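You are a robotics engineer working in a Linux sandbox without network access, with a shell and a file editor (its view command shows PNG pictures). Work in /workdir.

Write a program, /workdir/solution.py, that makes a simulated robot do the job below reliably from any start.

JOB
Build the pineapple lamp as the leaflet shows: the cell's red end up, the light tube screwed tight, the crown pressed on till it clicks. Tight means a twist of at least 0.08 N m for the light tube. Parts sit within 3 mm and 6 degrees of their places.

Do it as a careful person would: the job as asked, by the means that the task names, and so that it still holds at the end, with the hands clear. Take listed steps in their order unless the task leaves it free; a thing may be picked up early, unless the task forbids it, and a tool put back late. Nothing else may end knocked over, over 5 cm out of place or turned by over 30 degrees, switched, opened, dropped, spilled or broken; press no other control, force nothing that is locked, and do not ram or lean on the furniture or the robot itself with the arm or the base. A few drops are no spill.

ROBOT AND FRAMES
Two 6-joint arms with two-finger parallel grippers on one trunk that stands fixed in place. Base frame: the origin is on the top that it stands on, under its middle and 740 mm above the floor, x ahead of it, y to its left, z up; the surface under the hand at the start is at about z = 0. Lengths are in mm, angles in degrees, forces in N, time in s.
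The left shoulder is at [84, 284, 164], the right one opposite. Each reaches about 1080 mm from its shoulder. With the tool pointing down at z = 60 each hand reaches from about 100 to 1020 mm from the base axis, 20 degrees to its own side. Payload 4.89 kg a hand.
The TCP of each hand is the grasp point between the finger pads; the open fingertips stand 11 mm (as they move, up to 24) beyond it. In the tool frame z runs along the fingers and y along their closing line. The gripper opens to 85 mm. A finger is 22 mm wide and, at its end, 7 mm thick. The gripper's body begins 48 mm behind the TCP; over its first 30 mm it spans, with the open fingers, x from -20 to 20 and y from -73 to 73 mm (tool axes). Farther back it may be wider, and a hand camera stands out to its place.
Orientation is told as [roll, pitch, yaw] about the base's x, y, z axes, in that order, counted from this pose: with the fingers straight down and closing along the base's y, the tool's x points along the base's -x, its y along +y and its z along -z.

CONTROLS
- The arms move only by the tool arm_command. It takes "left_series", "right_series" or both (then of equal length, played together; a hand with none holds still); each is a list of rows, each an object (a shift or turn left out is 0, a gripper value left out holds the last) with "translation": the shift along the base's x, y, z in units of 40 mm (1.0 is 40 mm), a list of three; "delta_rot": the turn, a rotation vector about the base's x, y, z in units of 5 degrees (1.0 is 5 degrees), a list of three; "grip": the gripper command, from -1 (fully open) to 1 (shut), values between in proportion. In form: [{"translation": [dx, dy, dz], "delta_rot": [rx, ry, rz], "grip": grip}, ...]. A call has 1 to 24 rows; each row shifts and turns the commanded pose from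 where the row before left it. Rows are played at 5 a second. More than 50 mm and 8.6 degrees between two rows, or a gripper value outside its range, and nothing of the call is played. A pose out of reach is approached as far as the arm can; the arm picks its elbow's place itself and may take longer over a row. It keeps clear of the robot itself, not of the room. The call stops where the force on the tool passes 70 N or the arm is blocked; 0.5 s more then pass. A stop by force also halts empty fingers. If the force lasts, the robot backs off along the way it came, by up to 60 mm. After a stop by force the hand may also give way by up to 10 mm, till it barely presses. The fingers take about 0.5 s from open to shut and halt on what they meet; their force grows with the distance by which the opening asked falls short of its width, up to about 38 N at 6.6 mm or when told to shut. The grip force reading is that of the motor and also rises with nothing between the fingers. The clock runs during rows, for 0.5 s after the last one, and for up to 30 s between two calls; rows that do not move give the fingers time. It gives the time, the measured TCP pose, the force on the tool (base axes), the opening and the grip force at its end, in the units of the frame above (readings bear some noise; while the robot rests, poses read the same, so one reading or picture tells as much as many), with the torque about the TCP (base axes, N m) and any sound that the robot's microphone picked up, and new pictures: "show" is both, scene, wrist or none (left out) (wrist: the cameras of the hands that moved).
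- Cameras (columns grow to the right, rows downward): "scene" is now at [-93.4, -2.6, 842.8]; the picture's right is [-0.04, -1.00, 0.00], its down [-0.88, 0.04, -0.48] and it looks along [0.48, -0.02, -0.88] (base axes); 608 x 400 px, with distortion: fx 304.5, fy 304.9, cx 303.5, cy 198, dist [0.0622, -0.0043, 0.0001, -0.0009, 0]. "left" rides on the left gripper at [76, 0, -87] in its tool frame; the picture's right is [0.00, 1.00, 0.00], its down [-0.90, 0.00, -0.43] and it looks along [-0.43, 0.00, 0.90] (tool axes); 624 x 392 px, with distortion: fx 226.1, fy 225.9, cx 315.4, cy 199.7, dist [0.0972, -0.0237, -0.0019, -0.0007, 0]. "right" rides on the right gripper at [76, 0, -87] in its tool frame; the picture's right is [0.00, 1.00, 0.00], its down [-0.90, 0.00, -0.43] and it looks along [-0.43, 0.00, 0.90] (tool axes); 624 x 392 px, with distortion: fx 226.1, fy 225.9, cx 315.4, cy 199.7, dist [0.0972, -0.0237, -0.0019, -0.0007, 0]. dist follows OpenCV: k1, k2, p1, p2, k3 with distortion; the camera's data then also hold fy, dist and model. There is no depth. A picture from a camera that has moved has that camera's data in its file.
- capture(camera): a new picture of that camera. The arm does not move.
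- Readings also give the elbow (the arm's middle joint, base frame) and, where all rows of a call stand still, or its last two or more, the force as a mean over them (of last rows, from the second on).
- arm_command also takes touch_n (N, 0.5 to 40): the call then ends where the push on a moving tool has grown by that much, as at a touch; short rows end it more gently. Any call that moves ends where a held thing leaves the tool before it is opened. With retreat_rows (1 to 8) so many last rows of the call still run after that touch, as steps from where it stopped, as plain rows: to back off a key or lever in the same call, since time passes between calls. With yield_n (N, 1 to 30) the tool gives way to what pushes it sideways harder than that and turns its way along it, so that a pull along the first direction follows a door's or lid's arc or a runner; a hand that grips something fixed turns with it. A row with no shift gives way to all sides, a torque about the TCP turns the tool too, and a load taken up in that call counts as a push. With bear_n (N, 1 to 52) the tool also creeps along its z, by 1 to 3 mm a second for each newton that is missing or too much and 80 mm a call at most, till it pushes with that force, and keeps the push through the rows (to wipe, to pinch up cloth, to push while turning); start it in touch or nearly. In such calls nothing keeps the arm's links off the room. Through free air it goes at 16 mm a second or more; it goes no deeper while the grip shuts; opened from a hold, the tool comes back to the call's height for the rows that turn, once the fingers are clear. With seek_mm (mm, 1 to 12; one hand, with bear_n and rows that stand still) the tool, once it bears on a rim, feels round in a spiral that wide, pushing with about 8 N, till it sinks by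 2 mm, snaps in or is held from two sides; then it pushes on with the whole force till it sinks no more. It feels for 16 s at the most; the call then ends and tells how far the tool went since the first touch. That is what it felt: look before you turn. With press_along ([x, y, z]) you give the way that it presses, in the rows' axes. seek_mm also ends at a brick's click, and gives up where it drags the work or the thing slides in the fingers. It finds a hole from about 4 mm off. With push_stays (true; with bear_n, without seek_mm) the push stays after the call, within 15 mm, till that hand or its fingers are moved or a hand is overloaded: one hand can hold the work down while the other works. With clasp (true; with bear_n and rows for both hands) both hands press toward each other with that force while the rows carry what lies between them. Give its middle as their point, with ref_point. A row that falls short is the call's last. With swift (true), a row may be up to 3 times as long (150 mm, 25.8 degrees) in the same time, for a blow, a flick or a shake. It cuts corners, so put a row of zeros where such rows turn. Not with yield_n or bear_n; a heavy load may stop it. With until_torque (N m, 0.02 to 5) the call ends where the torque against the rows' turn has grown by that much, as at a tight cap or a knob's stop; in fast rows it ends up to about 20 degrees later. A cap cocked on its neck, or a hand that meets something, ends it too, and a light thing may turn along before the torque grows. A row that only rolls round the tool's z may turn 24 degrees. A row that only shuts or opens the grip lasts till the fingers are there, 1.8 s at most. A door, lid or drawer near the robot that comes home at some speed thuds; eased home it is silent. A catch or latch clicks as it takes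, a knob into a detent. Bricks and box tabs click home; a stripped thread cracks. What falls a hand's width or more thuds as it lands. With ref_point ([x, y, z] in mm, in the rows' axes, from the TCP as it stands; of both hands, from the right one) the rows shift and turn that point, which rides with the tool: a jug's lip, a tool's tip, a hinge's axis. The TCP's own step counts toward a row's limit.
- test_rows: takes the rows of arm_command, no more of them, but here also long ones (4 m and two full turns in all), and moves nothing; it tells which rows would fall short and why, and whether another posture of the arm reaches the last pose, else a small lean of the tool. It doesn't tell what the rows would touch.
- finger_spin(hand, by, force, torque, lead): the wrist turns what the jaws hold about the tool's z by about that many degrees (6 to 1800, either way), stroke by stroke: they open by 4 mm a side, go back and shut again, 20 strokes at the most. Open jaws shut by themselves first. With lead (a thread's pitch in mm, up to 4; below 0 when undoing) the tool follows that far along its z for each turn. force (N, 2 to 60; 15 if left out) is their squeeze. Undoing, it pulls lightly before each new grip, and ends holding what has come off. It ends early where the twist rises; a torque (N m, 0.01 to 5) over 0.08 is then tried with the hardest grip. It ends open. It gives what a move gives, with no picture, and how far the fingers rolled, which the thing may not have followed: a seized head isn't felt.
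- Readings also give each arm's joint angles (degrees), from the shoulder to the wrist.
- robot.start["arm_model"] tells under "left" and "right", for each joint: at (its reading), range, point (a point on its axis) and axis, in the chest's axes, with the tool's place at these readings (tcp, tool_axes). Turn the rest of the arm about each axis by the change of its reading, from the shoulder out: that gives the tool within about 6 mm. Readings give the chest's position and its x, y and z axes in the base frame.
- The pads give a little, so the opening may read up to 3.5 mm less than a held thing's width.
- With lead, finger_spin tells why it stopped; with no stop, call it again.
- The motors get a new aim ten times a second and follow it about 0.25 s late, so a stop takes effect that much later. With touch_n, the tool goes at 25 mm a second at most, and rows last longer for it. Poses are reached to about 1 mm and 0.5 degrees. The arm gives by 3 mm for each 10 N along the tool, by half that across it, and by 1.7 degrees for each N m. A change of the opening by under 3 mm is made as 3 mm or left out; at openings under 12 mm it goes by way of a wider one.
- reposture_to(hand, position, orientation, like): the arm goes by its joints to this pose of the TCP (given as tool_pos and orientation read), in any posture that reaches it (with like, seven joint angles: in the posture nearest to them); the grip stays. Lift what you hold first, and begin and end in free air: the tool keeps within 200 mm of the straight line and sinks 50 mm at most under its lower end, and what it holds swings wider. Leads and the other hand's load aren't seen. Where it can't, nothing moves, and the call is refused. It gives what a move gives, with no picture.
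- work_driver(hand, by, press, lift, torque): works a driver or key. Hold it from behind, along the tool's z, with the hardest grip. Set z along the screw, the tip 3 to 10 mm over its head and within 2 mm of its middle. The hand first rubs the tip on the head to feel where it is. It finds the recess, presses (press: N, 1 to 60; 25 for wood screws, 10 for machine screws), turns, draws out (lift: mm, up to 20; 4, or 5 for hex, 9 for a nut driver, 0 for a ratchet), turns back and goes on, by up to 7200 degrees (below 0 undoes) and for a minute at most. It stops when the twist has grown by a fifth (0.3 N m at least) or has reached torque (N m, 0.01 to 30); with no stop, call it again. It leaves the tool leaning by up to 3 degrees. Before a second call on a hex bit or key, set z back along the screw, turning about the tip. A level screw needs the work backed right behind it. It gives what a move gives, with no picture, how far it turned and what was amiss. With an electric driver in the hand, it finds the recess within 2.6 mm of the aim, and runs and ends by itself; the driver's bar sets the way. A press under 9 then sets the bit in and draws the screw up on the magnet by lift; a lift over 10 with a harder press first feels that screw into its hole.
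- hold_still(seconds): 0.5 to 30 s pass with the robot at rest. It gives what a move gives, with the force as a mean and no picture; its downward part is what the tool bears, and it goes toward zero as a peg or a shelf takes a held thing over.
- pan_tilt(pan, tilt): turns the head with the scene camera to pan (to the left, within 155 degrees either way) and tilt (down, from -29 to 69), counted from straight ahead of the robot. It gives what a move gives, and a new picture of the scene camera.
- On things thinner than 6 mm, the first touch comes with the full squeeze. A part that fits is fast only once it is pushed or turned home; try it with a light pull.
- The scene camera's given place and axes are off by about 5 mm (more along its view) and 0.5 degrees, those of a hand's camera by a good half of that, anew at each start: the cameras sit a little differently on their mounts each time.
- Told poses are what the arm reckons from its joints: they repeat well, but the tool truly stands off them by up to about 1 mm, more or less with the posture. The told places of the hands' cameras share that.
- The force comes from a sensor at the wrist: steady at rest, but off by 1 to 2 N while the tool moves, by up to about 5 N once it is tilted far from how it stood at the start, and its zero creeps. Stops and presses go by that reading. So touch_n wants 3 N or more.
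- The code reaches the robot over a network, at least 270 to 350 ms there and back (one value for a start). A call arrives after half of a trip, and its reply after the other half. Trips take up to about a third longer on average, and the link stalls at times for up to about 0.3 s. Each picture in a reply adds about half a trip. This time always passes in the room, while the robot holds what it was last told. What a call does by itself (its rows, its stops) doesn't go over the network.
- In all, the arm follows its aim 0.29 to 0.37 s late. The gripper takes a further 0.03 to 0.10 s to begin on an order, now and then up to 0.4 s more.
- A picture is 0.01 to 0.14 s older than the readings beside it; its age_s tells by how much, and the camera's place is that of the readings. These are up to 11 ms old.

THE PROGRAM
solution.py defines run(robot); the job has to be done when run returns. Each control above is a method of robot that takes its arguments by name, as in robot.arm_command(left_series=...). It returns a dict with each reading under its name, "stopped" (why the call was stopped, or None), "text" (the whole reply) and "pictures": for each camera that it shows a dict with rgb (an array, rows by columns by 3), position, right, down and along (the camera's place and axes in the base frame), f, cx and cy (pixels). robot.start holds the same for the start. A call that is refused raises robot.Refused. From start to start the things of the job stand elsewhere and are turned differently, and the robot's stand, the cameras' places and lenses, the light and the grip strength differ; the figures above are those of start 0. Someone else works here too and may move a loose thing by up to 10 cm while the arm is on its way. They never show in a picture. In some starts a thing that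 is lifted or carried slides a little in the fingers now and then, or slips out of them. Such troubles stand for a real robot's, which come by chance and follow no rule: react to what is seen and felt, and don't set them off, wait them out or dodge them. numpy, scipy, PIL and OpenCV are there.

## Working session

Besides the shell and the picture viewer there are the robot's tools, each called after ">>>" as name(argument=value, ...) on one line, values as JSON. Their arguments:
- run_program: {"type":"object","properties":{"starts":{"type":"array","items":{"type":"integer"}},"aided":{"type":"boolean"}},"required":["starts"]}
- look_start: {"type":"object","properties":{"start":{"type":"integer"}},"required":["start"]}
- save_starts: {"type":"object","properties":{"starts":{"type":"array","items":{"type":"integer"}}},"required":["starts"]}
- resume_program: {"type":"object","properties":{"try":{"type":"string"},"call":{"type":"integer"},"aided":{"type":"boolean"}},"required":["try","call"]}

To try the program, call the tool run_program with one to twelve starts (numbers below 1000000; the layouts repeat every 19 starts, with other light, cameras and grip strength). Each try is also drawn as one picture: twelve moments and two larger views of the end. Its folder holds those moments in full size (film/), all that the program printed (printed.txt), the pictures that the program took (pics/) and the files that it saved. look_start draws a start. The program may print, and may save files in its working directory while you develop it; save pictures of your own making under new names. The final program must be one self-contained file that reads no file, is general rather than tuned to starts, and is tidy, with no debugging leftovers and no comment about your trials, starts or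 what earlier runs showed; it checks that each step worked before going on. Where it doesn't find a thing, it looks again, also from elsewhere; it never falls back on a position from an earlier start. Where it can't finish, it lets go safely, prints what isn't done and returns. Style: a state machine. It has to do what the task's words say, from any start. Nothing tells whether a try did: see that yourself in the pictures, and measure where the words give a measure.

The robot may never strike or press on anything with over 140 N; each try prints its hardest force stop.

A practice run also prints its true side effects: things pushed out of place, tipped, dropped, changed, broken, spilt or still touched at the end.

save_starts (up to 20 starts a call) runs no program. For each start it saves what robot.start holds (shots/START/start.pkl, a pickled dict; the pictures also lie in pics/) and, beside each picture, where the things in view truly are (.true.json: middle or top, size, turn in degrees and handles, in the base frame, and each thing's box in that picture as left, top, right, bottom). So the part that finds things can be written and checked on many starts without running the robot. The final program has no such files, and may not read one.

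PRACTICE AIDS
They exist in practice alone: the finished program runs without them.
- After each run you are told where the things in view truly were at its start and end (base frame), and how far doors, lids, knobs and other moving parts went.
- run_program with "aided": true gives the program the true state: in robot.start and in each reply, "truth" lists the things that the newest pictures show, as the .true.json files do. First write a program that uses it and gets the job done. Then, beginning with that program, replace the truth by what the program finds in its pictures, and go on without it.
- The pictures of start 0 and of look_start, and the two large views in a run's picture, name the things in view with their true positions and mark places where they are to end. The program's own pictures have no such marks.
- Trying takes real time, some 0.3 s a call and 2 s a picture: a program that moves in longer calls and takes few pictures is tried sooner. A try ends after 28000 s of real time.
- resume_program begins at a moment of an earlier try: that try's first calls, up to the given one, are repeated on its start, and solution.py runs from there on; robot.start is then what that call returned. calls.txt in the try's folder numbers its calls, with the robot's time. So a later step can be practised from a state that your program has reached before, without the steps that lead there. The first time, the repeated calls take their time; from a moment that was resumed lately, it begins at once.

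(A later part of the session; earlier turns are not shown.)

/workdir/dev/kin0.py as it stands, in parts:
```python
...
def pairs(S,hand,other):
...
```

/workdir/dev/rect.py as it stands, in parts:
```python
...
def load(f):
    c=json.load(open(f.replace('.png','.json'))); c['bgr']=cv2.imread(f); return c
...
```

View /workdir/v/m.png

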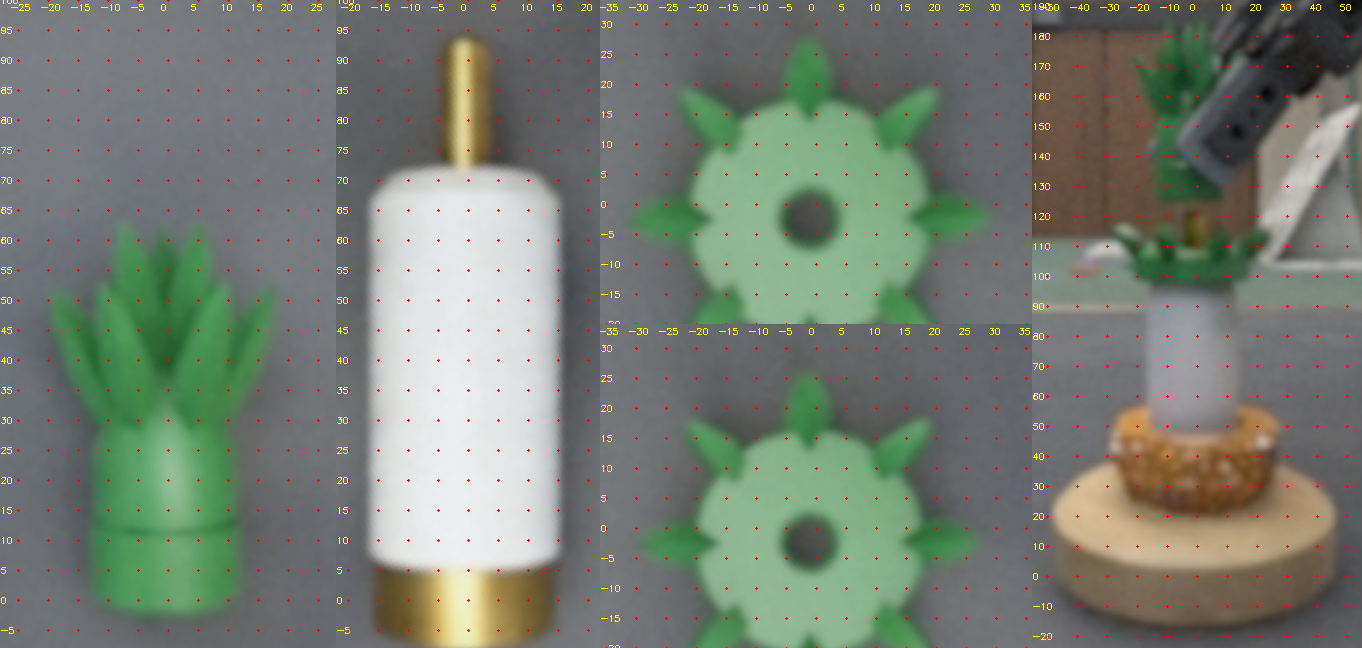

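```bash
cd /workdir; mkdir -p dev/src; cat > dev/src/a_head.py <<'EOF'
"""Builds the pineapple lamp: cell, light tube, three rings, leaf collar and crown.

One arm (the builder) fits every part; the other only fetches what the builder cannot reach.
The head camera maps the table, and the hand cameras locate parts by fitting their outlines.
Lengths are in mm, angles in degrees, forces in N and torques in N m.

A *stance* is a tool pose [x, y, z, yaw, lean]; the fingers' closing line is always level.
A part's *pose* is a 4 x 4 matrix with its origin in the middle of the part's bottom face.
"""
from collections import Counter
from dataclasses import dataclass
from enum import Enum, auto

import cv2
import numpy as np
from scipy.ndimage import gaussian_filter1d
from scipy.optimize import least_squares
from scipy.spatial.distance import cdist
from scipy.spatial.transform import Rotation


class Setback(Exception):
    """A step did not work; the job recovers and tries again."""


# ------------------------------------------------------------------------------- geometry

UP = np.array([0.0, 0.0, 1.0])
TOOL_DOWN = np.diag([-1.0, 1.0, -1.0])


def dot(a, b):
    return (a * b).sum(-1)


def norm(a):
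    return np.sqrt(dot(a, a))


def wrap(angle, period=360.0):
    return (angle + period / 2) % period - period / 2


def heading(vector):
    return np.degrees(np.arctan2(vector[1], vector[0]))


def level(yaw):
    """The level unit vector, or vectors, with the given heading."""
    angle = np.radians(yaw)
    return np.stack([np.cos(angle), np.sin(angle), np.zeros_like(angle)], -1)


def frame(origin=(0, 0, 0), turn=(0, 0, 0)):
    """A pose from its origin and a rotation vector."""
    pose = np.eye(4)
    pose[:3, :3] = Rotation.from_rotvec(np.radians(turn)).as_matrix()
    pose[:3, 3] = origin
    return pose


def apply(pose, points):
    return np.asarray(points, float) @ pose[:3, :3].T + pose[:3, 3]


def carried(pose, balls):
    """Balls (rows of x, y, z, radius) moved by a pose."""
    return np.c_[apply(pose, balls[:, :3]), balls[:, 3]]


def chain(start, end, radius, count):
    """A row of balls that stands for a rod."""
    return np.c_[np.linspace(start, end, count), np.full(count, radius)]


def circle(radius, height, count=48):
    return radius * level(np.arange(count) * 360 / count) + height * UP


def wreath(radius, height, size, count):
    """A circle of balls that stands for a ring."""
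    return np.c_[circle(radius, height, count), np.full(count, size)]


def tool_axes(stances):
    stances = np.atleast_2d(stances)
    return Rotation.from_euler("yz", stances[:, [4, 3]], degrees=True).as_matrix() @ TOOL_DOWN


def tool_pose(stance):
    pose = frame(stance[:3])
    pose[:3, :3] = tool_axes(stance)[0]
    return pose


def stances_at(point, offset, yaws, lean):
    """The stances, one for each yaw, that bring a point of the tool frame to a world point."""
    stances = np.zeros((len(yaws), 5))
    stances[:, 3], stances[:, 4] = yaws, lean
    stances[:, :3] = point - tool_axes(stances) @ np.asarray(offset, float)
    return stances


def raised(stance, height):
    return stance + np.array([0, 0, height, 0, 0])


def tilt_of(pose):
    return np.degrees(np.arccos(np.clip(pose[2, 2], -1, 1)))


EOF
cat > dev/src/b_parts.py <<'EOF'
# ---------------------------------------------------------------------------------- parts

@dataclass(eq=False)
class Piece:
    """A convex piece of a part in one colour."""
    colour: str
    points: np.ndarray


def turned(colour, *profile):
    """A piece of revolution from (radius, height) pairs."""
    return Piece(colour, np.vstack([circle(radius, height) for radius, height in profile]))


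def leaves(count, phase, root, tip, width, thickness):
    """A whorl of ellipsoid leaves, each from a (radius, height) root to such a tip."""
    root, tip = np.array([root[0], 0, root[1]]), np.array([tip[0], 0, tip[1]])
    half = (tip - root) / 2
    across = np.array([0.0, 1.0, 0.0])
    shape = np.array([np.cross(across, half) / norm(half) * thickness / 2, across * width / 2, half])
    ball = np.vstack([circle(np.cos(a), np.sin(a), 10) for a in np.radians(np.arange(-80, 81, 20))])
    leaf = ball @ shape + (root + tip) / 2
    return [Piece("green", apply(frame(turn=UP * (phase + 360 * k / count)), leaf))
            for k in range(count)]


@dataclass(eq=False)
class Part:
    name: str
    pieces: list
    balls: np.ndarray       # its bulk, for clearances and lines of sight
    width: float = 0        # between the pads
    hold: float = 0         # height on its axis at which the pads take it
    reach: float = 0        # how far the fingertips pass that point
    leans: tuple = (0,)     # leans of the tool with which it can be fitted
    mouth: float = 0        # height of its bottom as it meets the lamp
    seat: float = 0         # height of its bottom in the finished lamp
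    bore: float = 0         # radius of the hole through its first piece
    whorl: float = 0        # angle after which its leaves repeat

    def __post_init__(self):
        self.points = np.vstack([piece.points for piece in self.pieces])
        self.height = self.points[:, 2].max()
        self.radius = norm(self.points[:, :2]).max()

    def middle(self, pose):
        return apply(pose, UP * self.height / 2)


FOOT = Part("lamp foot",
            [turned("wood", (46, 0), (46, 21), (43, 24)), turned("brass", (11.5, 24), (11.5, 33))],
            np.vstack([wreath(34, 13, 14, 12), [0, 0, 17, 20]]),
            width=23, hold=30, reach=4)
CELL = Part("cell",
            [turned("blue", (9, 0), (9, 40)), turned("red", (9, 40), (9, 49.5))],
            chain([0, 0, 8], [0, 0, 43], 11, 4),
            width=18, hold=42, reach=12, mouth=33, seat=8)
TUBE = Part("light tube",
            [turned("brass", (15, 0), (15, 10)), turned("white", (15, 10), (15, 69), (12.5, 72)),
             turned("brass", (3.5, 72), (3.5, 93), (2.5, 94))],
            np.vstack([chain([0, 0, 12], [0, 0, 60], 18, 4), chain([0, 0, 80], [0, 0, 90], 6, 2)]),
            width=30, hold=55, reach=14, mouth=58, seat=24)
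ORANGE = Part("orange ring",
              [turned("orange", (20.5, 0), (24.5, 8), (26.5, 16), (27, 24))],
              wreath(15, 13, 15, 7),
              width=53.5, hold=19, reach=11, leans=(35,), mouth=118, seat=24, bore=16)
YELLOW = Part("yellow ring",
              [turned("yellow", (27, 0), (28.5, 12), (27, 24))],
              wreath(16, 12, 15, 7),
              width=56, hold=13, reach=8, leans=(0, 35), mouth=118, seat=48, bore=16)
GREEN = Part("green ring",
             [turned("lime", (27, 0), (26.5, 8), (24, 16), (19.5, 24))],
             wreath(15, 11, 15, 7),
             width=54, hold=8, reach=6, mouth=118, seat=72, bore=16)
COLLAR = Part("leaf collar",
              [turned("green", (19.5, 0), (19.5, 10)), *leaves(8, 0, (12, 3), (28.5, 19.5), 8, 3)],
              np.vstack([wreath(22, 12, 11, 8), [0, 0, 0, 13]]),
              width=57, hold=17, reach=11, mouth=118, seat=96, bore=4.75, whorl=45)
CROWN = Part("leaf crown",
             [turned("green", (12, 0), (12, 22), (10.5, 28)),
              *leaves(6, 0, (5, 24), (19.5, 52), 8, 3), *leaves(3, 30, (1.5, 26), (7.5, 60), 7, 3)],
             np.vstack([chain([0, 0, 9], [0, 0, 24], 14, 2), wreath(12, 46, 10, 6), [0, 0, 52, 10]]),
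             width=24, hold=17, reach=8, leans=(39, 47, 55), mouth=118, seat=106, whorl=120)
ORDER = (CELL, TUBE, ORANGE, YELLOW, GREEN, COLLAR, CROWN)
PARTS = (FOOT, *ORDER)

# The leaflet's origin is the middle of its bottom edge; it leans back along its x.
LEAFLET = Part("leaflet",
               [Piece("white", np.array([[x, y, z] for x, z in ((0, 0), (135, 265))
                                         for y in (-210.0, 210.0)]))],
               np.zeros((0, 4)))


EOF
cat > dev/src/c_body.py <<'EOF'
# ------------------------------------------------------------------------ the robot's body

SHOULDER = np.array([60.0, -420.0, 164.0])      # of the right arm; the left is its mirror image
UPPER_ARM, FOREARM, WRIST_OFFSET, WRIST_LINK, HAND = 425.0, 392.0, 134.0, 100.0, 242.0
JOINT_LOW = np.array([-165, -90, 12, -62, 18, -170])
JOINT_HIGH = np.array([165, 108, 161, 268, 162, 170])
FULL_OPENING = 85.0
BODY_MARGIN = 27.0      # the controller keeps about this far from the arms' big links
MAST = np.vstack([chain([-8, 0, 100], [-160, 0, 800], 22, 30), chain([45, 0, 90], [-100, 0, 90], 27, 8),
                  [-10, 0, 20, 53]])
NO_BALLS = np.zeros((0, 4))


def fingertip(opening):
    """How far the fingertips stand beyond the TCP."""
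    return np.sqrt(57.15 ** 2 - (opening / 2 - 5.3) ** 2) - 32.7


def finger_balls(opening):
    gap, tip = opening / 2, fingertip(opening)
    quarter = np.array([[7.5, gap + 3.5, tip - 3.5, 4], [4, gap + 7, tip - 12, 7.5],
                        [4, gap + 7, tip - 22, 7.5], [4, gap + 7, tip - 32, 7.5],
                        [10, gap + 9, tip - 46, 9], [8, gap + 23, tip - 49, 10],
                        [7, 42 + opening / 4, -52, 12], [8, 55 + opening / 12, -70 - opening / 8, 13]])
    return np.vstack([quarter * [x, y, 1, 1] for x in (-1, 1) for y in (-1, 1)])


def hand_balls(opening):
    """The gripper, its camera and the last wrist link, in the tool frame."""
    return np.vstack([finger_balls(opening), chain([0, -28, -70], [0, 28, -70], 22, 3),
                      [82, 0, -99, 24], [52, 0, -116, 12], chain([0, 0, -120], [0, 0, -260], 42, 5)])


def mirror(side):
    return np.array([1.0, -1.0 if side == "left" else 1.0, 1.0])


def posture(side, stances):
    """Joint angles at each stance, and the balls of the arm's inner and outer links there."""
    stances = np.atleast_2d(stances)
    axes, flip = tool_axes(stances), mirror(side)
    tool_x, tool_z = axes[:, :, 0] * flip, axes[:, :, 2] * flip
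    wrist = stances[:, :3] * flip - HAND * tool_z - SHOULDER
    swing = np.radians(heading(wrist.T)) - np.arcsin(np.minimum(1, WRIST_OFFSET / norm(wrist[:, :2])))
    out = level(np.degrees(swing))
    inward = np.cross(UP, out)
    link = np.cross(tool_z, inward)
    link /= np.maximum(norm(link), 1e-6)[:, None]
    knee = wrist - WRIST_LINK * link
    far, high = dot(knee, out), knee[:, 2]
    bend = np.arccos(np.clip((far ** 2 + high ** 2 - UPPER_ARM ** 2 - FOREARM ** 2)
                             / (2 * UPPER_ARM * FOREARM), -1, 1))
    lift = np.arctan2(far, high) - np.arctan2(FOREARM * np.sin(bend), UPPER_ARM + FOREARM * np.cos(bend))
    joints = np.degrees(np.stack([
        swing, lift, bend, lift + bend + np.arctan2(link[:, 2], dot(link, out)),
        np.arccos(np.clip(dot(tool_z, inward), -1, 1)),
        np.arctan2(dot(np.cross(tool_x, link), tool_z), -dot(link, tool_x))], 1))
    upper = UPPER_ARM * (np.sin(lift)[:, None] * out + np.cos(lift)[:, None] * UP)

    def rods(*spans):
        return np.concatenate([
            np.dstack([(np.linspace(start, end, count, axis=1) + SHOULDER) * flip,
                       np.full((len(stances), count), radius)])
            for start, end, radius, count in spans], 1)

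    inner = rods((0 * out - 110 * UP, 0 * out + 20 * UP, 66, 4), (40 * inward, 158 * inward, 62, 4),
                 (138 * inward + 0.12 * upper, 138 * inward + 0.9 * upper, 54, 8))
    outer = rods((upper + 20 * inward, upper + 140 * inward, 66, 3),
                 (upper + 7 * inward, knee - 127 * inward, 42, 9),
                 (knee - 147 * inward, knee, 43, 5), (knee + 35 * link, wrist + 10 * link, 44, 3))
    return joints, inner, outer


def arm_balls(side, stance, opening):
    _, inner, outer = posture(side, stance)
    return np.vstack([inner[0], outer[0], carried(tool_pose(stance), hand_balls(opening))])


def unwound(side, stances):
    """The stances with the whole turns added to their yaws that match the last joint's angle."""
    stances = np.array(stances, float, ndmin=2)
    joints = posture(side, stances)[0]
    natural = (joints[:, 0] - joints[:, 5]) * mirror(side)[1]
    stances[:, 3] = natural + wrap(stances[:, 3] - natural)
    return stances


# -------------------------------------------------------------------------------- planning

STANCE_SCALE = np.array([1, 1, 1, 1.5, 4])      # about how far the hand sweeps for each unit
TRAVEL_HEIGHT = 56.0                            # over every loose part
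TRAVEL_ROOM = 14.0


def span(a, b):
    return norm((a - b) * STANCE_SCALE)


def between(a, b, spacing=10.0):
    return np.linspace(a, b, int(span(a, b) / spacing) + 2)


class Space:
    """The room that one arm has, with a given opening and load, among given things."""

    def __init__(self, side, opening, other_arm, things, leaflet, load=NO_BALLS):
        self.side = side
        self.tool = np.vstack([hand_balls(opening), load])
        self.robot = np.vstack([other_arm + [0, 0, 0, BODY_MARGIN], MAST + [0, 0, 0, 4]])
        self.things = np.vstack([things, [0, 0, -1e4, 0]])
        self.to_leaflet = np.linalg.inv(leaflet)
        self.wall = leaflet[0, 3] + 200

    def measure(self, stances):
        """For each stance: whether the robot can take it, its room among things, its lowest point."""
        stances = np.atleast_2d(stances)
        joints, inner, outer = posture(self.side, stances)
        tool = stances[:, None, :3] + self.tool[:, :3] @ tool_axes(stances).transpose(0, 2, 1)
        centres = np.concatenate([outer[..., :3], tool], 1)
        radii = np.r_[outer[0, :, 3], self.tool[:, 3]]

        def gaps(balls):
            apart = cdist(centres.reshape(-1, 3), balls[:, :3]) - balls[:, 3]
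            return apart.min(1).reshape(len(stances), -1) - radii

        beyond_forearm = slice(12, None)
        own = np.array([(cdist(moving[beyond_forearm], fixed[:, :3]) - fixed[:, 3]).min(1)
                        for moving, fixed in zip(centres, inner)]) - radii[beyond_forearm]
        possible = (((joints > JOINT_LOW) & (joints < JOINT_HIGH)).all(1)
                    & (own.min(1) > BODY_MARGIN) & (gaps(self.robot).min(1) > 0))
        x, y, z = np.moveaxis(apply(self.to_leaflet, centres), -1, 0)
        leaflet = np.max([0.454 * z - 0.891 * x, np.abs(y) - 210, z - 265], 0) - 8
        room = np.minimum(gaps(self.things), np.minimum(leaflet, self.wall - centres[..., 0]) - radii)
        heights = centres[..., 2] - radii
        room = np.where(radii > 20, np.minimum(room, heights - 4), room)
        return possible, room.min(1), heights.min(1)

    def room(self, stances, lifts=(0,)):
        """The least room of each stance and of those that lie by the lifts above it."""
        stances = np.atleast_2d(stances)
        least = np.full(len(stances), np.inf)
        for lift in lifts:
            left = least > 0
            if left.any():
                possible, room, _ = self.measure(raised(stances[left], lift))
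                least[left] = np.minimum(least[left], np.where(possible, room, -np.inf))
        return least

    def route(self, start, goal):
        """Waypoints from one stance to another, or None."""
        _, rooms, heights = self.measure([start, goal])
        need, floor = min(TRAVEL_ROOM, rooms.min() - 1), min(TRAVEL_HEIGHT, heights.min() - 1)

        def free(*stops):
            for a, b in zip(stops, stops[1:]):
                way = between(a, b)
                possible, room, height = self.measure(way)
                near_start, near_goal = span(way, start), span(way, goal)
                wanted = np.minimum(TRAVEL_ROOM, need + 0.1 * np.minimum(near_start, near_goal))
                if not ((possible | (near_start < 25)) & (room > wanted) & (height > floor)).all():
                    return False
            return True

        if free(start, goal):
            return [goal]
        for extra in (0, 40, 90, 160):
            top = max(start[2], goal[2]) + extra
            way = [raised(start, top - start[2]), raised(goal, top - goal[2]), goal]
            if free(start, *way):
                return straightened([start, *way], free)
        way = grow_trees(start, goal, free)
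        return way and straightened(way, free)


def grow_trees(start, goal, free):
    """Joins two stances by growing a random tree from each."""
    dice = np.random.default_rng(0)
    low = np.minimum(np.minimum(start, goal), [60, -200, 120, start[3] - 90, -30])
    high = np.maximum(np.maximum(start, goal), [480, 200, 400, start[3] + 90, 30])
    trees = [[[start]], [[goal]]]
    for turn in range(500):
        tree, other = trees[turn % 2], trees[1 - turn % 2]
        target = dice.uniform(low, high)
        branch = min(tree, key=lambda way: span(way[-1], target))
        node = branch[-1] + (target - branch[-1]) * min(1, dice.uniform(40, 250) / span(branch[-1], target))
        if free(branch[-1], node):
            tree.append(branch + [node])
            meeting = min(other, key=lambda way: span(way[-1], node))
            if free(node, meeting[-1]):
                way = tree[-1] + meeting[::-1]
                return way[::-1] if turn % 2 else way
    return None


def straightened(way, free):
    """The waypoints after the first, without those that a straight move can skip."""
    kept, at = [], 0
    while at < len(way) - 1:
        at = next(k for k in range(len(way) - 1, at, -1) if k == at + 1 or free(way[at], way[k]))
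        kept.append(way[at])
    return kept


EOF
cat > dev/src/d_arm.py <<'EOF'
# --------------------------------------------------------------------------- moving an arm

class Arm:
    """Turns stances into rows and keeps track of the commanded pose."""

    def __init__(self, robot, side):
        self.robot, self.side = robot, side
        self.reply = robot.start
        self.aim = self.pose
        self.mount = np.eye(4)      # correction of the hand camera's told pose
        self.calibrated = False

    def reading(self, name):
        return np.array(self.reply[f"{self.side}_{name}"], float)

    @property
    def pose(self):
        pose = frame(self.reading("tool_pos"))
        turn = Rotation.from_euler("xyz", self.reading("orientation"), degrees=True)
        pose[:3, :3] = turn.as_matrix() @ TOOL_DOWN
        return pose

    @property
    def stance(self):
        """The commanded pose as a stance."""
        yaw = heading(self.aim[:3, 1]) - 90
        lean = np.degrees(np.arctan2(self.aim[2, 0], -self.aim[2, 2]))
        return unwound(self.side, [*self.aim[:3, 3], yaw, lean])[0]

    @property
    def opening(self):
        return float(self.reading("opening"))

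    @property
    def push(self):
        return self.reading("contact_force")[2]

    @property
    def twist(self):
        return self.reading("ft_torque")[2]

    def rows_to(self, stance, step=42.0, turn=8.0):
        """Pairs of a row and the commanded pose after it, straight to a stance."""
        start, before = self.stance, self.aim
        change = stance - start
        count = int(max(norm(change[:3]) / step, norm(change[3:]) / turn)) + 1
        rows = []
        for pose in map(tool_pose, np.linspace(start, stance, count + 1)[1:]):
            spin = Rotation.from_matrix(pose[:3, :3] @ before[:3, :3].T).as_rotvec(degrees=True)
            shift = pose[:3, 3] - before[:3, 3]
            rows.append(({"translation": (shift / 40).tolist(), "delta_rot": (spin / 5).tolist()}, pose))
            before = pose
        return rows

    def play(self, rows, **options):
        """Plays rows; tells whether a touch or torque asked for in the options ended them."""
        for first in range(0, len(rows), 24):
            series, poses = zip(*rows[first:first + 24])
            start, end = self.aim[:3, 3], poses[-1][:3, 3]
            self.reply = self.robot.arm_command(**{f"{self.side}_series": list(series)}, **options)
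            why = self.reply["stopped"] or ("out of reach" in self.reply["text"] and "out of reach")
            if not why:
                self.aim = poses[-1]
                continue
            self.aim = self.pose
            if "on the row's line" in why and norm(end - start) > 0:
                way = (end - start) / norm(end - start)
                self.aim = min(poses, key=lambda pose: norm(pose[:3, 3] - self.pose[:3, 3])).copy()
                self.aim[:3, 3] = start + way * dot(self.pose[:3, 3] - start, way)
            if "asked" not in why:
                raise Setback(f"the {self.side} arm stopped: {why}")
            return True
        return False

    def move(self, stance, step=42.0, turn=8.0, rest=1, **options):
        rows = self.rows_to(stance, step, turn)
        return self.play(rows + [({}, rows[-1][1])] * rest, **options)

    def can_move(self, stance):
        """Asks the controller whether it would get to a stance."""
        change = stance - self.stance
        rows = self.rows_to(stance, max(42, norm(change[:3]) / 23), max(8, norm(change[3:]) / 23))
        answer = self.robot.test_rows(**{f"{self.side}_series": [row for row, _ in rows]})
        return "fall short" not in answer["text"]

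    def feel(self, stance, force=5.0, step=3.0):
        """Moves gently toward a stance; tells whether something was touched on the way."""
        return self.move(stance, step, touch_n=force)

    def grip(self, opening):
        self.play([({"grip": 1 - 2 * min(opening, FULL_OPENING) / FULL_OPENING}, self.aim)])

    def rest(self, rows=3):
        self.play([({}, self.aim)] * rows)

    def trim(self):
        """In free air, keeps the commanded pose on record within the arm's play of the measured one."""
        pose, self.aim = self.pose, self.aim.copy()
        self.aim[:3, 3] = pose[:3, 3] + np.clip(self.aim[:3, 3] - pose[:3, 3], -0.7, 0.7)
        off = Rotation.from_matrix(self.aim[:3, :3] @ pose[:3, :3].T).as_rotvec(degrees=True)
        self.aim[:3, :3] = frame(turn=np.clip(off, -0.15, 0.15))[:3, :3] @ pose[:3, :3]


EOF
cat > dev/layouts.py <<'EOF'
import json,glob,numpy as np
NAMES={'lamp foot':'FOOT','lamp cell':'CELL','light tube':'TUBE','orange crystal ring':'ORANGE','yellow crystal ring':'YELLOW','green crystal ring':'GREEN','leaf collar':'COLLAR','leaf crown':'CROWN','leaflet':'LEAFLET'}
def true_pose(G,t):
    frame=G['frame']; n=NAMES[t['name']]; part=G[n]; c=np.array(t['centre'],float); UP=G['UP']
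    if n=='LEAFLET': return frame(c*[1,1,0],UP*(t['yaw']+90))@frame([-96.5,0,0])
    h={'FOOT':33,'CELL':50,'TUBE':94,'COLLAR':20,'CROWN':60}.get(n,24)
    if t['tilt']<45: T=frame(c,UP*t['yaw'])
    elif n=='CROWN': T=frame(c,UP*t['yaw'])@frame(turn=[t['tilt'],0,0])
    else: T=frame(c,UP*t['yaw'])@frame(turn=[0,t['tilt'],0])
    return T@frame([0,0,-h/2])
def layout(G,s):
    out={}
    for f in glob.glob(f'/workdir/shots/*/pics/*.true.json'):
        if int(f.split('/')[3])%19==s%19:
            for t in json.load(open(f))['things']:
                if t['name'] in NAMES: out[G[NAMES[t['name']]]]=true_pose(G,t)
    try:
        for t in json.load(open('/workdir/dev/extra.json')).get(str(s%19),[]): out[G[NAMES[t['name']]]]=true_pose(G,t)
    except FileNotFoundError: pass
    return out
EOF
cat > dev/t_reach.py <<'EOF'
import sys,time; sys.path.insert(0,'dev')
for f in 'a_head b_parts c_body'.split(): exec(open(f'dev/src/{f}.py').read())
from layouts import *
YAWS=np.arange(0,360,15.)
def park(side): return np.array([250,-850,380,-80,0])*[1,mirror(side)[1],1,mirror(side)[1],1]
t0=time.time()
for s in range(19):
    L=layout(globals(),s); line=f'{s:2d} '
    for part in PARTS:
        if part not in L: line+=f'{part.name[-6:]:>7} ?       '; continue
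        T=L[part]; line+=f'{part.name[-6:]:>7} '
        for side,o in(('left','right'),('right','left')):
            sp=Space(side,part.width+20,arm_balls(o,park(o),85),np.vstack([carried(L[p],p.balls) for p in PARTS if p in L and p is not part]),L[LEAFLET])
            if part is FOOT: line+='%2d '%(sp.room(stances_at(T[:3,3]+UP*66,[0,0,0],YAWS,0),(0,50,100))>2).sum()
            elif tilt_of(T)<45:
                n=[(sp.room(stances_at(apply(T,UP*part.hold),[0,0,fingertip(part.width)-part.reach],YAWS,l),(0,30,60))>2).sum() for l in (part.leans[0],20,-20)]
                line+='%2d '%n[0] if n[0] else '(%d)'%min(9,sum(n))
            else:
                y=heading(T[:3,2]); ok=lambda y,l:sp.room(stances_at(apply(T,UP*part.hold)+3*UP,[0,0,fingertip(part.width)-part.reach],[y],l),(0,30,60))[0]>2
                a=sum(ok(y+180,l) for l in(-45,-37,-29))+(sum(ok(y,l) for l in(45,55)) if part is TUBE else 0)
                b=sum(ok(y+k,l) for k in(0,180) for l in(-40,-20,0,20,40))
                line+='%2d '%a if a else '(%d)'%min(9,b)
    print(line)
print(time.time()-t0)
EOF
python3 dev/t_reach.py
```

```text
 0  p foot 22 23    cell 23 23  t tube  5  2  e ring 17 18  w ring 23 23  n ring 22 23  collar 23 22   crown  3  3 
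 1  p foot 23 22    cell 23 23  t tube  5 (8) e ring 23 23  w ring 22 23  n ring 23 23  collar 23 22   crown  3  3 
 2  p foot 23 22    cell 22 22  t tube (2) 1  e ring 21 17  w ring (9) 6  n ring 19 18  collar 22 23   crown (7) 3 
 3  p foot 22 22    cell ?        t tube  5 (7) e ring 16 15  w ring 21 22  n ring 23 22  collar 23 23   crown  2  2 
 4  p foot 23 22    cell 18 (9) t tube  5  5  e ring 23 23  w ring 23 23  n ring 23 23  collar 22 23   crown  3  3 
 5  p foot 23 23    cell (9)20  t tube  4  5  e ring ?        w ring 22 23  n ring 23 23  collar 23 22   crown  3  3 
 6  p foot 22 22    cell 23 23  t tube (4)(4) e ring 10 19  w ring 22 23  n ring 22 23  collar 23 22   crown  3  3 
 7  p foot 23 22    cell 23  5  t tube ?        e ring 20 18  w ring 22 22  n ring 22 23  collar 23 23   crown  1 (2)
 8  p foot 22 22    cell 22 23  t tube (6)(4) e ring 19 18  w ring 23 22  n ring 22 23  collar 22 22   crown  2  2 
 9  p foot 23 23    cell 23 23  t tube (8)(9) e ring 23 23  w ring 23 19  n ring 22 22  collar 23 22   crown (5)(8)
10  p foot 22  0    cell (2)(4) t tube  4 (2) e ring 15 15  w ring 23 23  n ring 21 22  collar 23 23   crown (0)(0)
11  p foot 23 22    cell 23 23  t tube ?        e ring 14 16  w ring 23 23  n ring 10 12  collar (9)18   crown  2 (6)
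12  p foot 22 23    cell 23 19  t tube  5  5  e ring 23 23  w ring 23 23  n ring 23 22  collar 23 23   crown (4) 3 
13  p foot 22 18    cell (9)17  t tube  2  1  e ring  6  7  w ring 23 22  n ring  8 22  collar 22 23   crown  3 (0)
14  p foot 23 23    cell 23 23  t tube  1  1  e ring 23 22  w ring 22 23  n ring 23 22  collar (7)22   crown  3  3 
15  p foot 22 20    cell (9)(0) t tube (4)(1) e ring 17 16  w ring 22 23  n ring 23 23  collar 23 23   crown  3  3 
16  p foot 23 23    cell 23 23  t tube  5  3  e ring 10  8  w ring 23 23  n ring 23 22  collar 22 22   crown  1  1 
17  p foot 23 22    cell 22 22  t tube  5  5  e ring 21 18  w ring 23 23  n ring (9)(3) collar 22 23   crown (7)(7)
18  p foot 22 23    cell  9 (7) t tube  5 (5) e ring 11 13  w ring (9)22  n ring  8  8  collar ?         crown (5) 3 
6.933735370635986
```

```bash
cd /workdir && ls -la . dev dev/src runs shots | head -120 && cat dev/src/a_head.py dev/src/b_parts.py
```

```text
.:
total 40
drwxr-xr-x  8 agent agent 4096 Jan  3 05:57 .
drwxr-xr-x 22 root  root  4096 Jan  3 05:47 ..
drwxr-xr-x  3 agent agent 4096 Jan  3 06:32 dev
drwxr-xr-x  2 agent agent 4096 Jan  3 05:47 pics
drwxr-xr-x 13 agent agent 4096 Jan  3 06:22 runs
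drwxr-xr-x 22 agent agent 4096 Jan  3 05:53 shots
-rw-r--r--  1 agent agent 6949 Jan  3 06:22 solution.py
drwxr-xr-x  3 agent agent 4096 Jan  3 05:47 start0
drwxr-xr-x  2 agent agent 4096 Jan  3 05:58 v

dev:
total 40
drwxr-xr-x 3 agent agent 4096 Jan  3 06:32 .
drwxr-xr-x 8 agent agent 4096 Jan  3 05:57 ..
-rw-r--r-- 1 agent agent  717 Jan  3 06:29 ana0.py
-rw-r--r-- 1 agent agent 2602 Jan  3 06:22 kin0.py
-rw-r--r-- 1 agent agent 1165 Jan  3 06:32 layouts.py
-rw-r--r-- 1 agent agent 2840 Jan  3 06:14 lib0.py
-rw-r--r-- 1 agent agent 1118 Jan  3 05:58 mont.py
-rw-r--r-- 1 agent agent 1054 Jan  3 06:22 rect.py
drwxr-xr-x 2 agent agent 4096 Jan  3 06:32 src
-rw-r--r-- 1 agent agent 1530 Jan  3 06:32 t_reach.py

dev/src:
total 40
drwxr-xr-x 2 agent agent 4096 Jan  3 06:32 .
drwxr-xr-x 3 agent agent 4096 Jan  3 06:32 ..
-rw-r--r-- 1 agent agent 3195 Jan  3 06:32 a_head.py
-rw-r--r-- 1 agent agent 4515 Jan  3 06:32 b_parts.py
-rw-r--r-- 1 agent agent 9464 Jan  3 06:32 c_body.py
-rw-r--r-- 1 agent agent 4451 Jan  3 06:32 d_arm.py

runs:
total 52
drwxr-xr-x 13 agent agent 4096 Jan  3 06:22 .
drwxr-xr-x  8 agent agent 4096 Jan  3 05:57 ..
drwxr-xr-x  4 agent agent 4096 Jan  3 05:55 002_start0
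drwxr-xr-x  4 agent agent 4096 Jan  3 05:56 003_start0
drwxr-xr-x  4 agent agent 4096 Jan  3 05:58 004_start0
drwxr-xr-x  4 agent agent 4096 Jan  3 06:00 005_start0
drwxr-xr-x  4 agent agent 4096 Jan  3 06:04 006_start0
drwxr-xr-x  4 agent agent 4096 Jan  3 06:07 007_start0
drwxr-xr-x  4 agent agent 4096 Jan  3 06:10 008_start0
drwxr-xr-x  4 agent agent 4096 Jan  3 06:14 009_start0
drwxr-xr-x  4 agent agent 4096 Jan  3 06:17 010_start0
drwxr-xr-x  4 agent agent 4096 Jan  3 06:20 011_start0
drwxr-xr-x  4 agent agent 4096 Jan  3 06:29 012_start0

shots:
total 88
drwxr-xr-x 22 agent agent 4096 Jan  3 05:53 .
drwxr-xr-x  8 agent agent 4096 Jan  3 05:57 ..
drwxr-xr-x  3 agent agent 4096 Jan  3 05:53 0
drwxr-xr-x  3 agent agent 4096 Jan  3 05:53 1
drwxr-xr-x  3 agent agent 4096 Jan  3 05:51 10
drwxr-xr-x  3 agent agent 4096 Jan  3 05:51 11
drwxr-xr-x  3 agent agent 4096 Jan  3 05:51 12
drwxr-xr-x  3 agent agent 4096 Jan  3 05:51 13
drwxr-xr-x  3 agent agent 4096 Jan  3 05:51 14
drwxr-xr-x  3 agent agent 4096 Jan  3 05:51 15
drwxr-xr-x  3 agent agent 4096 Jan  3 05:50 16
drwxr-xr-x  3 agent agent 4096 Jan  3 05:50 17
drwxr-xr-x  3 agent agent 4096 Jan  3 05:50 18
drwxr-xr-x  3 agent agent 4096 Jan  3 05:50 19
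drwxr-xr-x  3 agent agent 4096 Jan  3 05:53 2
drwxr-xr-x  3 agent agent 4096 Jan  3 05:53 3
drwxr-xr-x  3 agent agent 4096 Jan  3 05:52 4
drwxr-xr-x  3 agent agent 4096 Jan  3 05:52 5
drwxr-xr-x  3 agent agent 4096 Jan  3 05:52 6
drwxr-xr-x  3 agent agent 4096 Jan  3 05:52 7
drwxr-xr-x  3 agent agent 4096 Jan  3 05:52 8
drwxr-xr-x  3 agent agent 4096 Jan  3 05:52 9
"""Builds the pineapple lamp: cell, light tube, three rings, leaf collar and crown.

One arm (the builder) fits every part; the other only fetches what the builder cannot reach.
The head camera maps the table, and the hand cameras locate parts by fitting their outlines.
Lengths are in mm, angles in degrees, forces in N and torques in N m.

A *stance* is a tool pose [x, y, z, yaw, lean]; the fingers' closing line is always level.
A part's *pose* is a 4 x 4 matrix with its origin in the middle of the part's bottom face.
"""
from collections import Counter
from dataclasses import dataclass
from enum import Enum, auto

import cv2
import numpy as np
from scipy.ndimage import gaussian_filter1d
from scipy.optimize import least_squares
from scipy.spatial.distance import cdist
from scipy.spatial.transform import Rotation


class Setback(Exception):
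    """A step did not work; the job recovers and tries again."""


# ------------------------------------------------------------------------------- geometry

UP = np.array([0.0, 0.0, 1.0])
TOOL_DOWN = np.diag([-1.0, 1.0, -1.0])


def dot(a, b):
    return (a * b).sum(-1)


def norm(a):
    return np.sqrt(dot(a, a))


def wrap(angle, period=360.0):
    return (angle + period / 2) % period - period / 2


def heading(vector):
    return np.degrees(np.arctan2(vector[1], vector[0]))


def level(yaw):
    """The level unit vector, or vectors, with the given heading."""
    angle = np.radians(yaw)
    return np.stack([np.cos(angle), np.sin(angle), np.zeros_like(angle)], -1)


def frame(origin=(0, 0, 0), turn=(0, 0, 0)):
    """A pose from its origin and a rotation vector."""
    pose = np.eye(4)
    pose[:3, :3] = Rotation.from_rotvec(np.radians(turn)).as_matrix()
    pose[:3, 3] = origin
    return pose


def apply(pose, points):
    return np.asarray(points, float) @ pose[:3, :3].T + pose[:3, 3]


def carried(pose, balls):
    """Balls (rows of x, y, z, radius) moved by a pose."""
    return np.c_[apply(pose, balls[:, :3]), balls[:, 3]]


def chain(start, end, radius, count):
    """A row of balls that stands for a rod."""
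    return np.c_[np.linspace(start, end, count), np.full(count, radius)]


def circle(radius, height, count=48):
    return radius * level(np.arange(count) * 360 / count) + height * UP


def wreath(radius, height, size, count):
    """A circle of balls that stands for a ring."""
    return np.c_[circle(radius, height, count), np.full(count, size)]


def tool_axes(stances):
    stances = np.atleast_2d(stances)
    return Rotation.from_euler("yz", stances[:, [4, 3]], degrees=True).as_matrix() @ TOOL_DOWN


def tool_pose(stance):
    pose = frame(stance[:3])
    pose[:3, :3] = tool_axes(stance)[0]
    return pose


def stances_at(point, offset, yaws, lean):
    """The stances, one for each yaw, that bring a point of the tool frame to a world point."""
    stances = np.zeros((len(yaws), 5))
    stances[:, 3], stances[:, 4] = yaws, lean
    stances[:, :3] = point - tool_axes(stances) @ np.asarray(offset, float)
    return stances


def raised(stance, height):
    return stance + np.array([0, 0, height, 0, 0])


def tilt_of(pose):
    return np.degrees(np.arccos(np.clip(pose[2, 2], -1, 1)))


# ---------------------------------------------------------------------------------- parts

@dataclass(eq=False)
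class Piece:
    """A convex piece of a part in one colour."""
    colour: str
    points: np.ndarray


def turned(colour, *profile):
    """A piece of revolution from (radius, height) pairs."""
    return Piece(colour, np.vstack([circle(radius, height) for radius, height in profile]))


def leaves(count, phase, root, tip, width, thickness):
    """A whorl of ellipsoid leaves, each from a (radius, height) root to such a tip."""
    root, tip = np.array([root[0], 0, root[1]]), np.array([tip[0], 0, tip[1]])
    half = (tip - root) / 2
    across = np.array([0.0, 1.0, 0.0])
    shape = np.array([np.cross(across, half) / norm(half) * thickness / 2, across * width / 2, half])
    ball = np.vstack([circle(np.cos(a), np.sin(a), 10) for a in np.radians(np.arange(-80, 81, 20))])
    leaf = ball @ shape + (root + tip) / 2
    return [Piece("green", apply(frame(turn=UP * (phase + 360 * k / count)), leaf))
            for k in range(count)]


@dataclass(eq=False)
class Part:
    name: str
    pieces: list
    balls: np.ndarray       # its bulk, for clearances and lines of sight
    width: float = 0        # between the pads
    hold: float = 0         # height on its axis at which the pads take it
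    reach: float = 0        # how far the fingertips pass that point
    leans: tuple = (0,)     # leans of the tool with which it can be fitted
    mouth: float = 0        # height of its bottom as it meets the lamp
    seat: float = 0         # height of its bottom in the finished lamp
    bore: float = 0         # radius of the hole through its first piece
    whorl: float = 0        # angle after which its leaves repeat

    def __post_init__(self):
        self.points = np.vstack([piece.points for piece in self.pieces])
        self.height = self.points[:, 2].max()
        self.radius = norm(self.points[:, :2]).max()

    def middle(self, pose):
        return apply(pose, UP * self.height / 2)


FOOT = Part("lamp foot",
            [turned("wood", (46, 0), (46, 21), (43, 24)), turned("brass", (11.5, 24), (11.5, 33))],
            np.vstack([wreath(34, 13, 14, 12), [0, 0, 17, 20]]),
            width=23, hold=30, reach=4)
CELL = Part("cell",
            [turned("blue", (9, 0), (9, 40)), turned("red", (9, 40), (9, 49.5))],
            chain([0, 0, 8], [0, 0, 43], 11, 4),
            width=18, hold=42, reach=12, mouth=33, seat=8)
TUBE = Part("light tube",
            [turned("brass", (15, 0), (15, 10)), turned("white", (15, 10), (15, 69), (12.5, 72)),
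             turned("brass", (3.5, 72), (3.5, 93), (2.5, 94))],
            np.vstack([chain([0, 0, 12], [0, 0, 60], 18, 4), chain([0, 0, 80], [0, 0, 90], 6, 2)]),
            width=30, hold=55, reach=14, mouth=58, seat=24)
ORANGE = Part("orange ring",
              [turned("orange", (20.5, 0), (24.5, 8), (26.5, 16), (27, 24))],
              wreath(15, 13, 15, 7),
              width=53.5, hold=19, reach=11, leans=(35,), mouth=118, seat=24, bore=16)
YELLOW = Part("yellow ring",
              [turned("yellow", (27, 0), (28.5, 12), (27, 24))],
              wreath(16, 12, 15, 7),
              width=56, hold=13, reach=8, leans=(0, 35), mouth=118, seat=48, bore=16)
GREEN = Part("green ring",
             [turned("lime", (27, 0), (26.5, 8), (24, 16), (19.5, 24))],
             wreath(15, 11, 15, 7),
             width=54, hold=8, reach=6, mouth=118, seat=72, bore=16)
COLLAR = Part("leaf collar",
              [turned("green", (19.5, 0), (19.5, 10)), *leaves(8, 0, (12, 3), (28.5, 19.5), 8, 3)],
              np.vstack([wreath(22, 12, 11, 8), [0, 0, 0, 13]]),
              width=57, hold=17, reach=11, mouth=118, seat=96, bore=4.75, whorl=45)
CROWN = Part("leaf crown",
             [turned("green", (12, 0), (12, 22), (10.5, 28)),
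              *leaves(6, 0, (5, 24), (19.5, 52), 8, 3), *leaves(3, 30, (1.5, 26), (7.5, 60), 7, 3)],
             np.vstack([chain([0, 0, 9], [0, 0, 24], 14, 2), wreath(12, 46, 10, 6), [0, 0, 52, 10]]),
             width=24, hold=17, reach=8, leans=(39, 47, 55), mouth=118, seat=106, whorl=120)
ORDER = (CELL, TUBE, ORANGE, YELLOW, GREEN, COLLAR, CROWN)
PARTS = (FOOT, *ORDER)

# The leaflet's origin is the middle of its bottom edge; it leans back along its x.
LEAFLET = Part("leaflet",
               [Piece("white", np.array([[x, y, z] for x, z in ((0, 0), (135, 265))
                                         for y in (-210.0, 210.0)]))],
               np.zeros((0, 4)))
```

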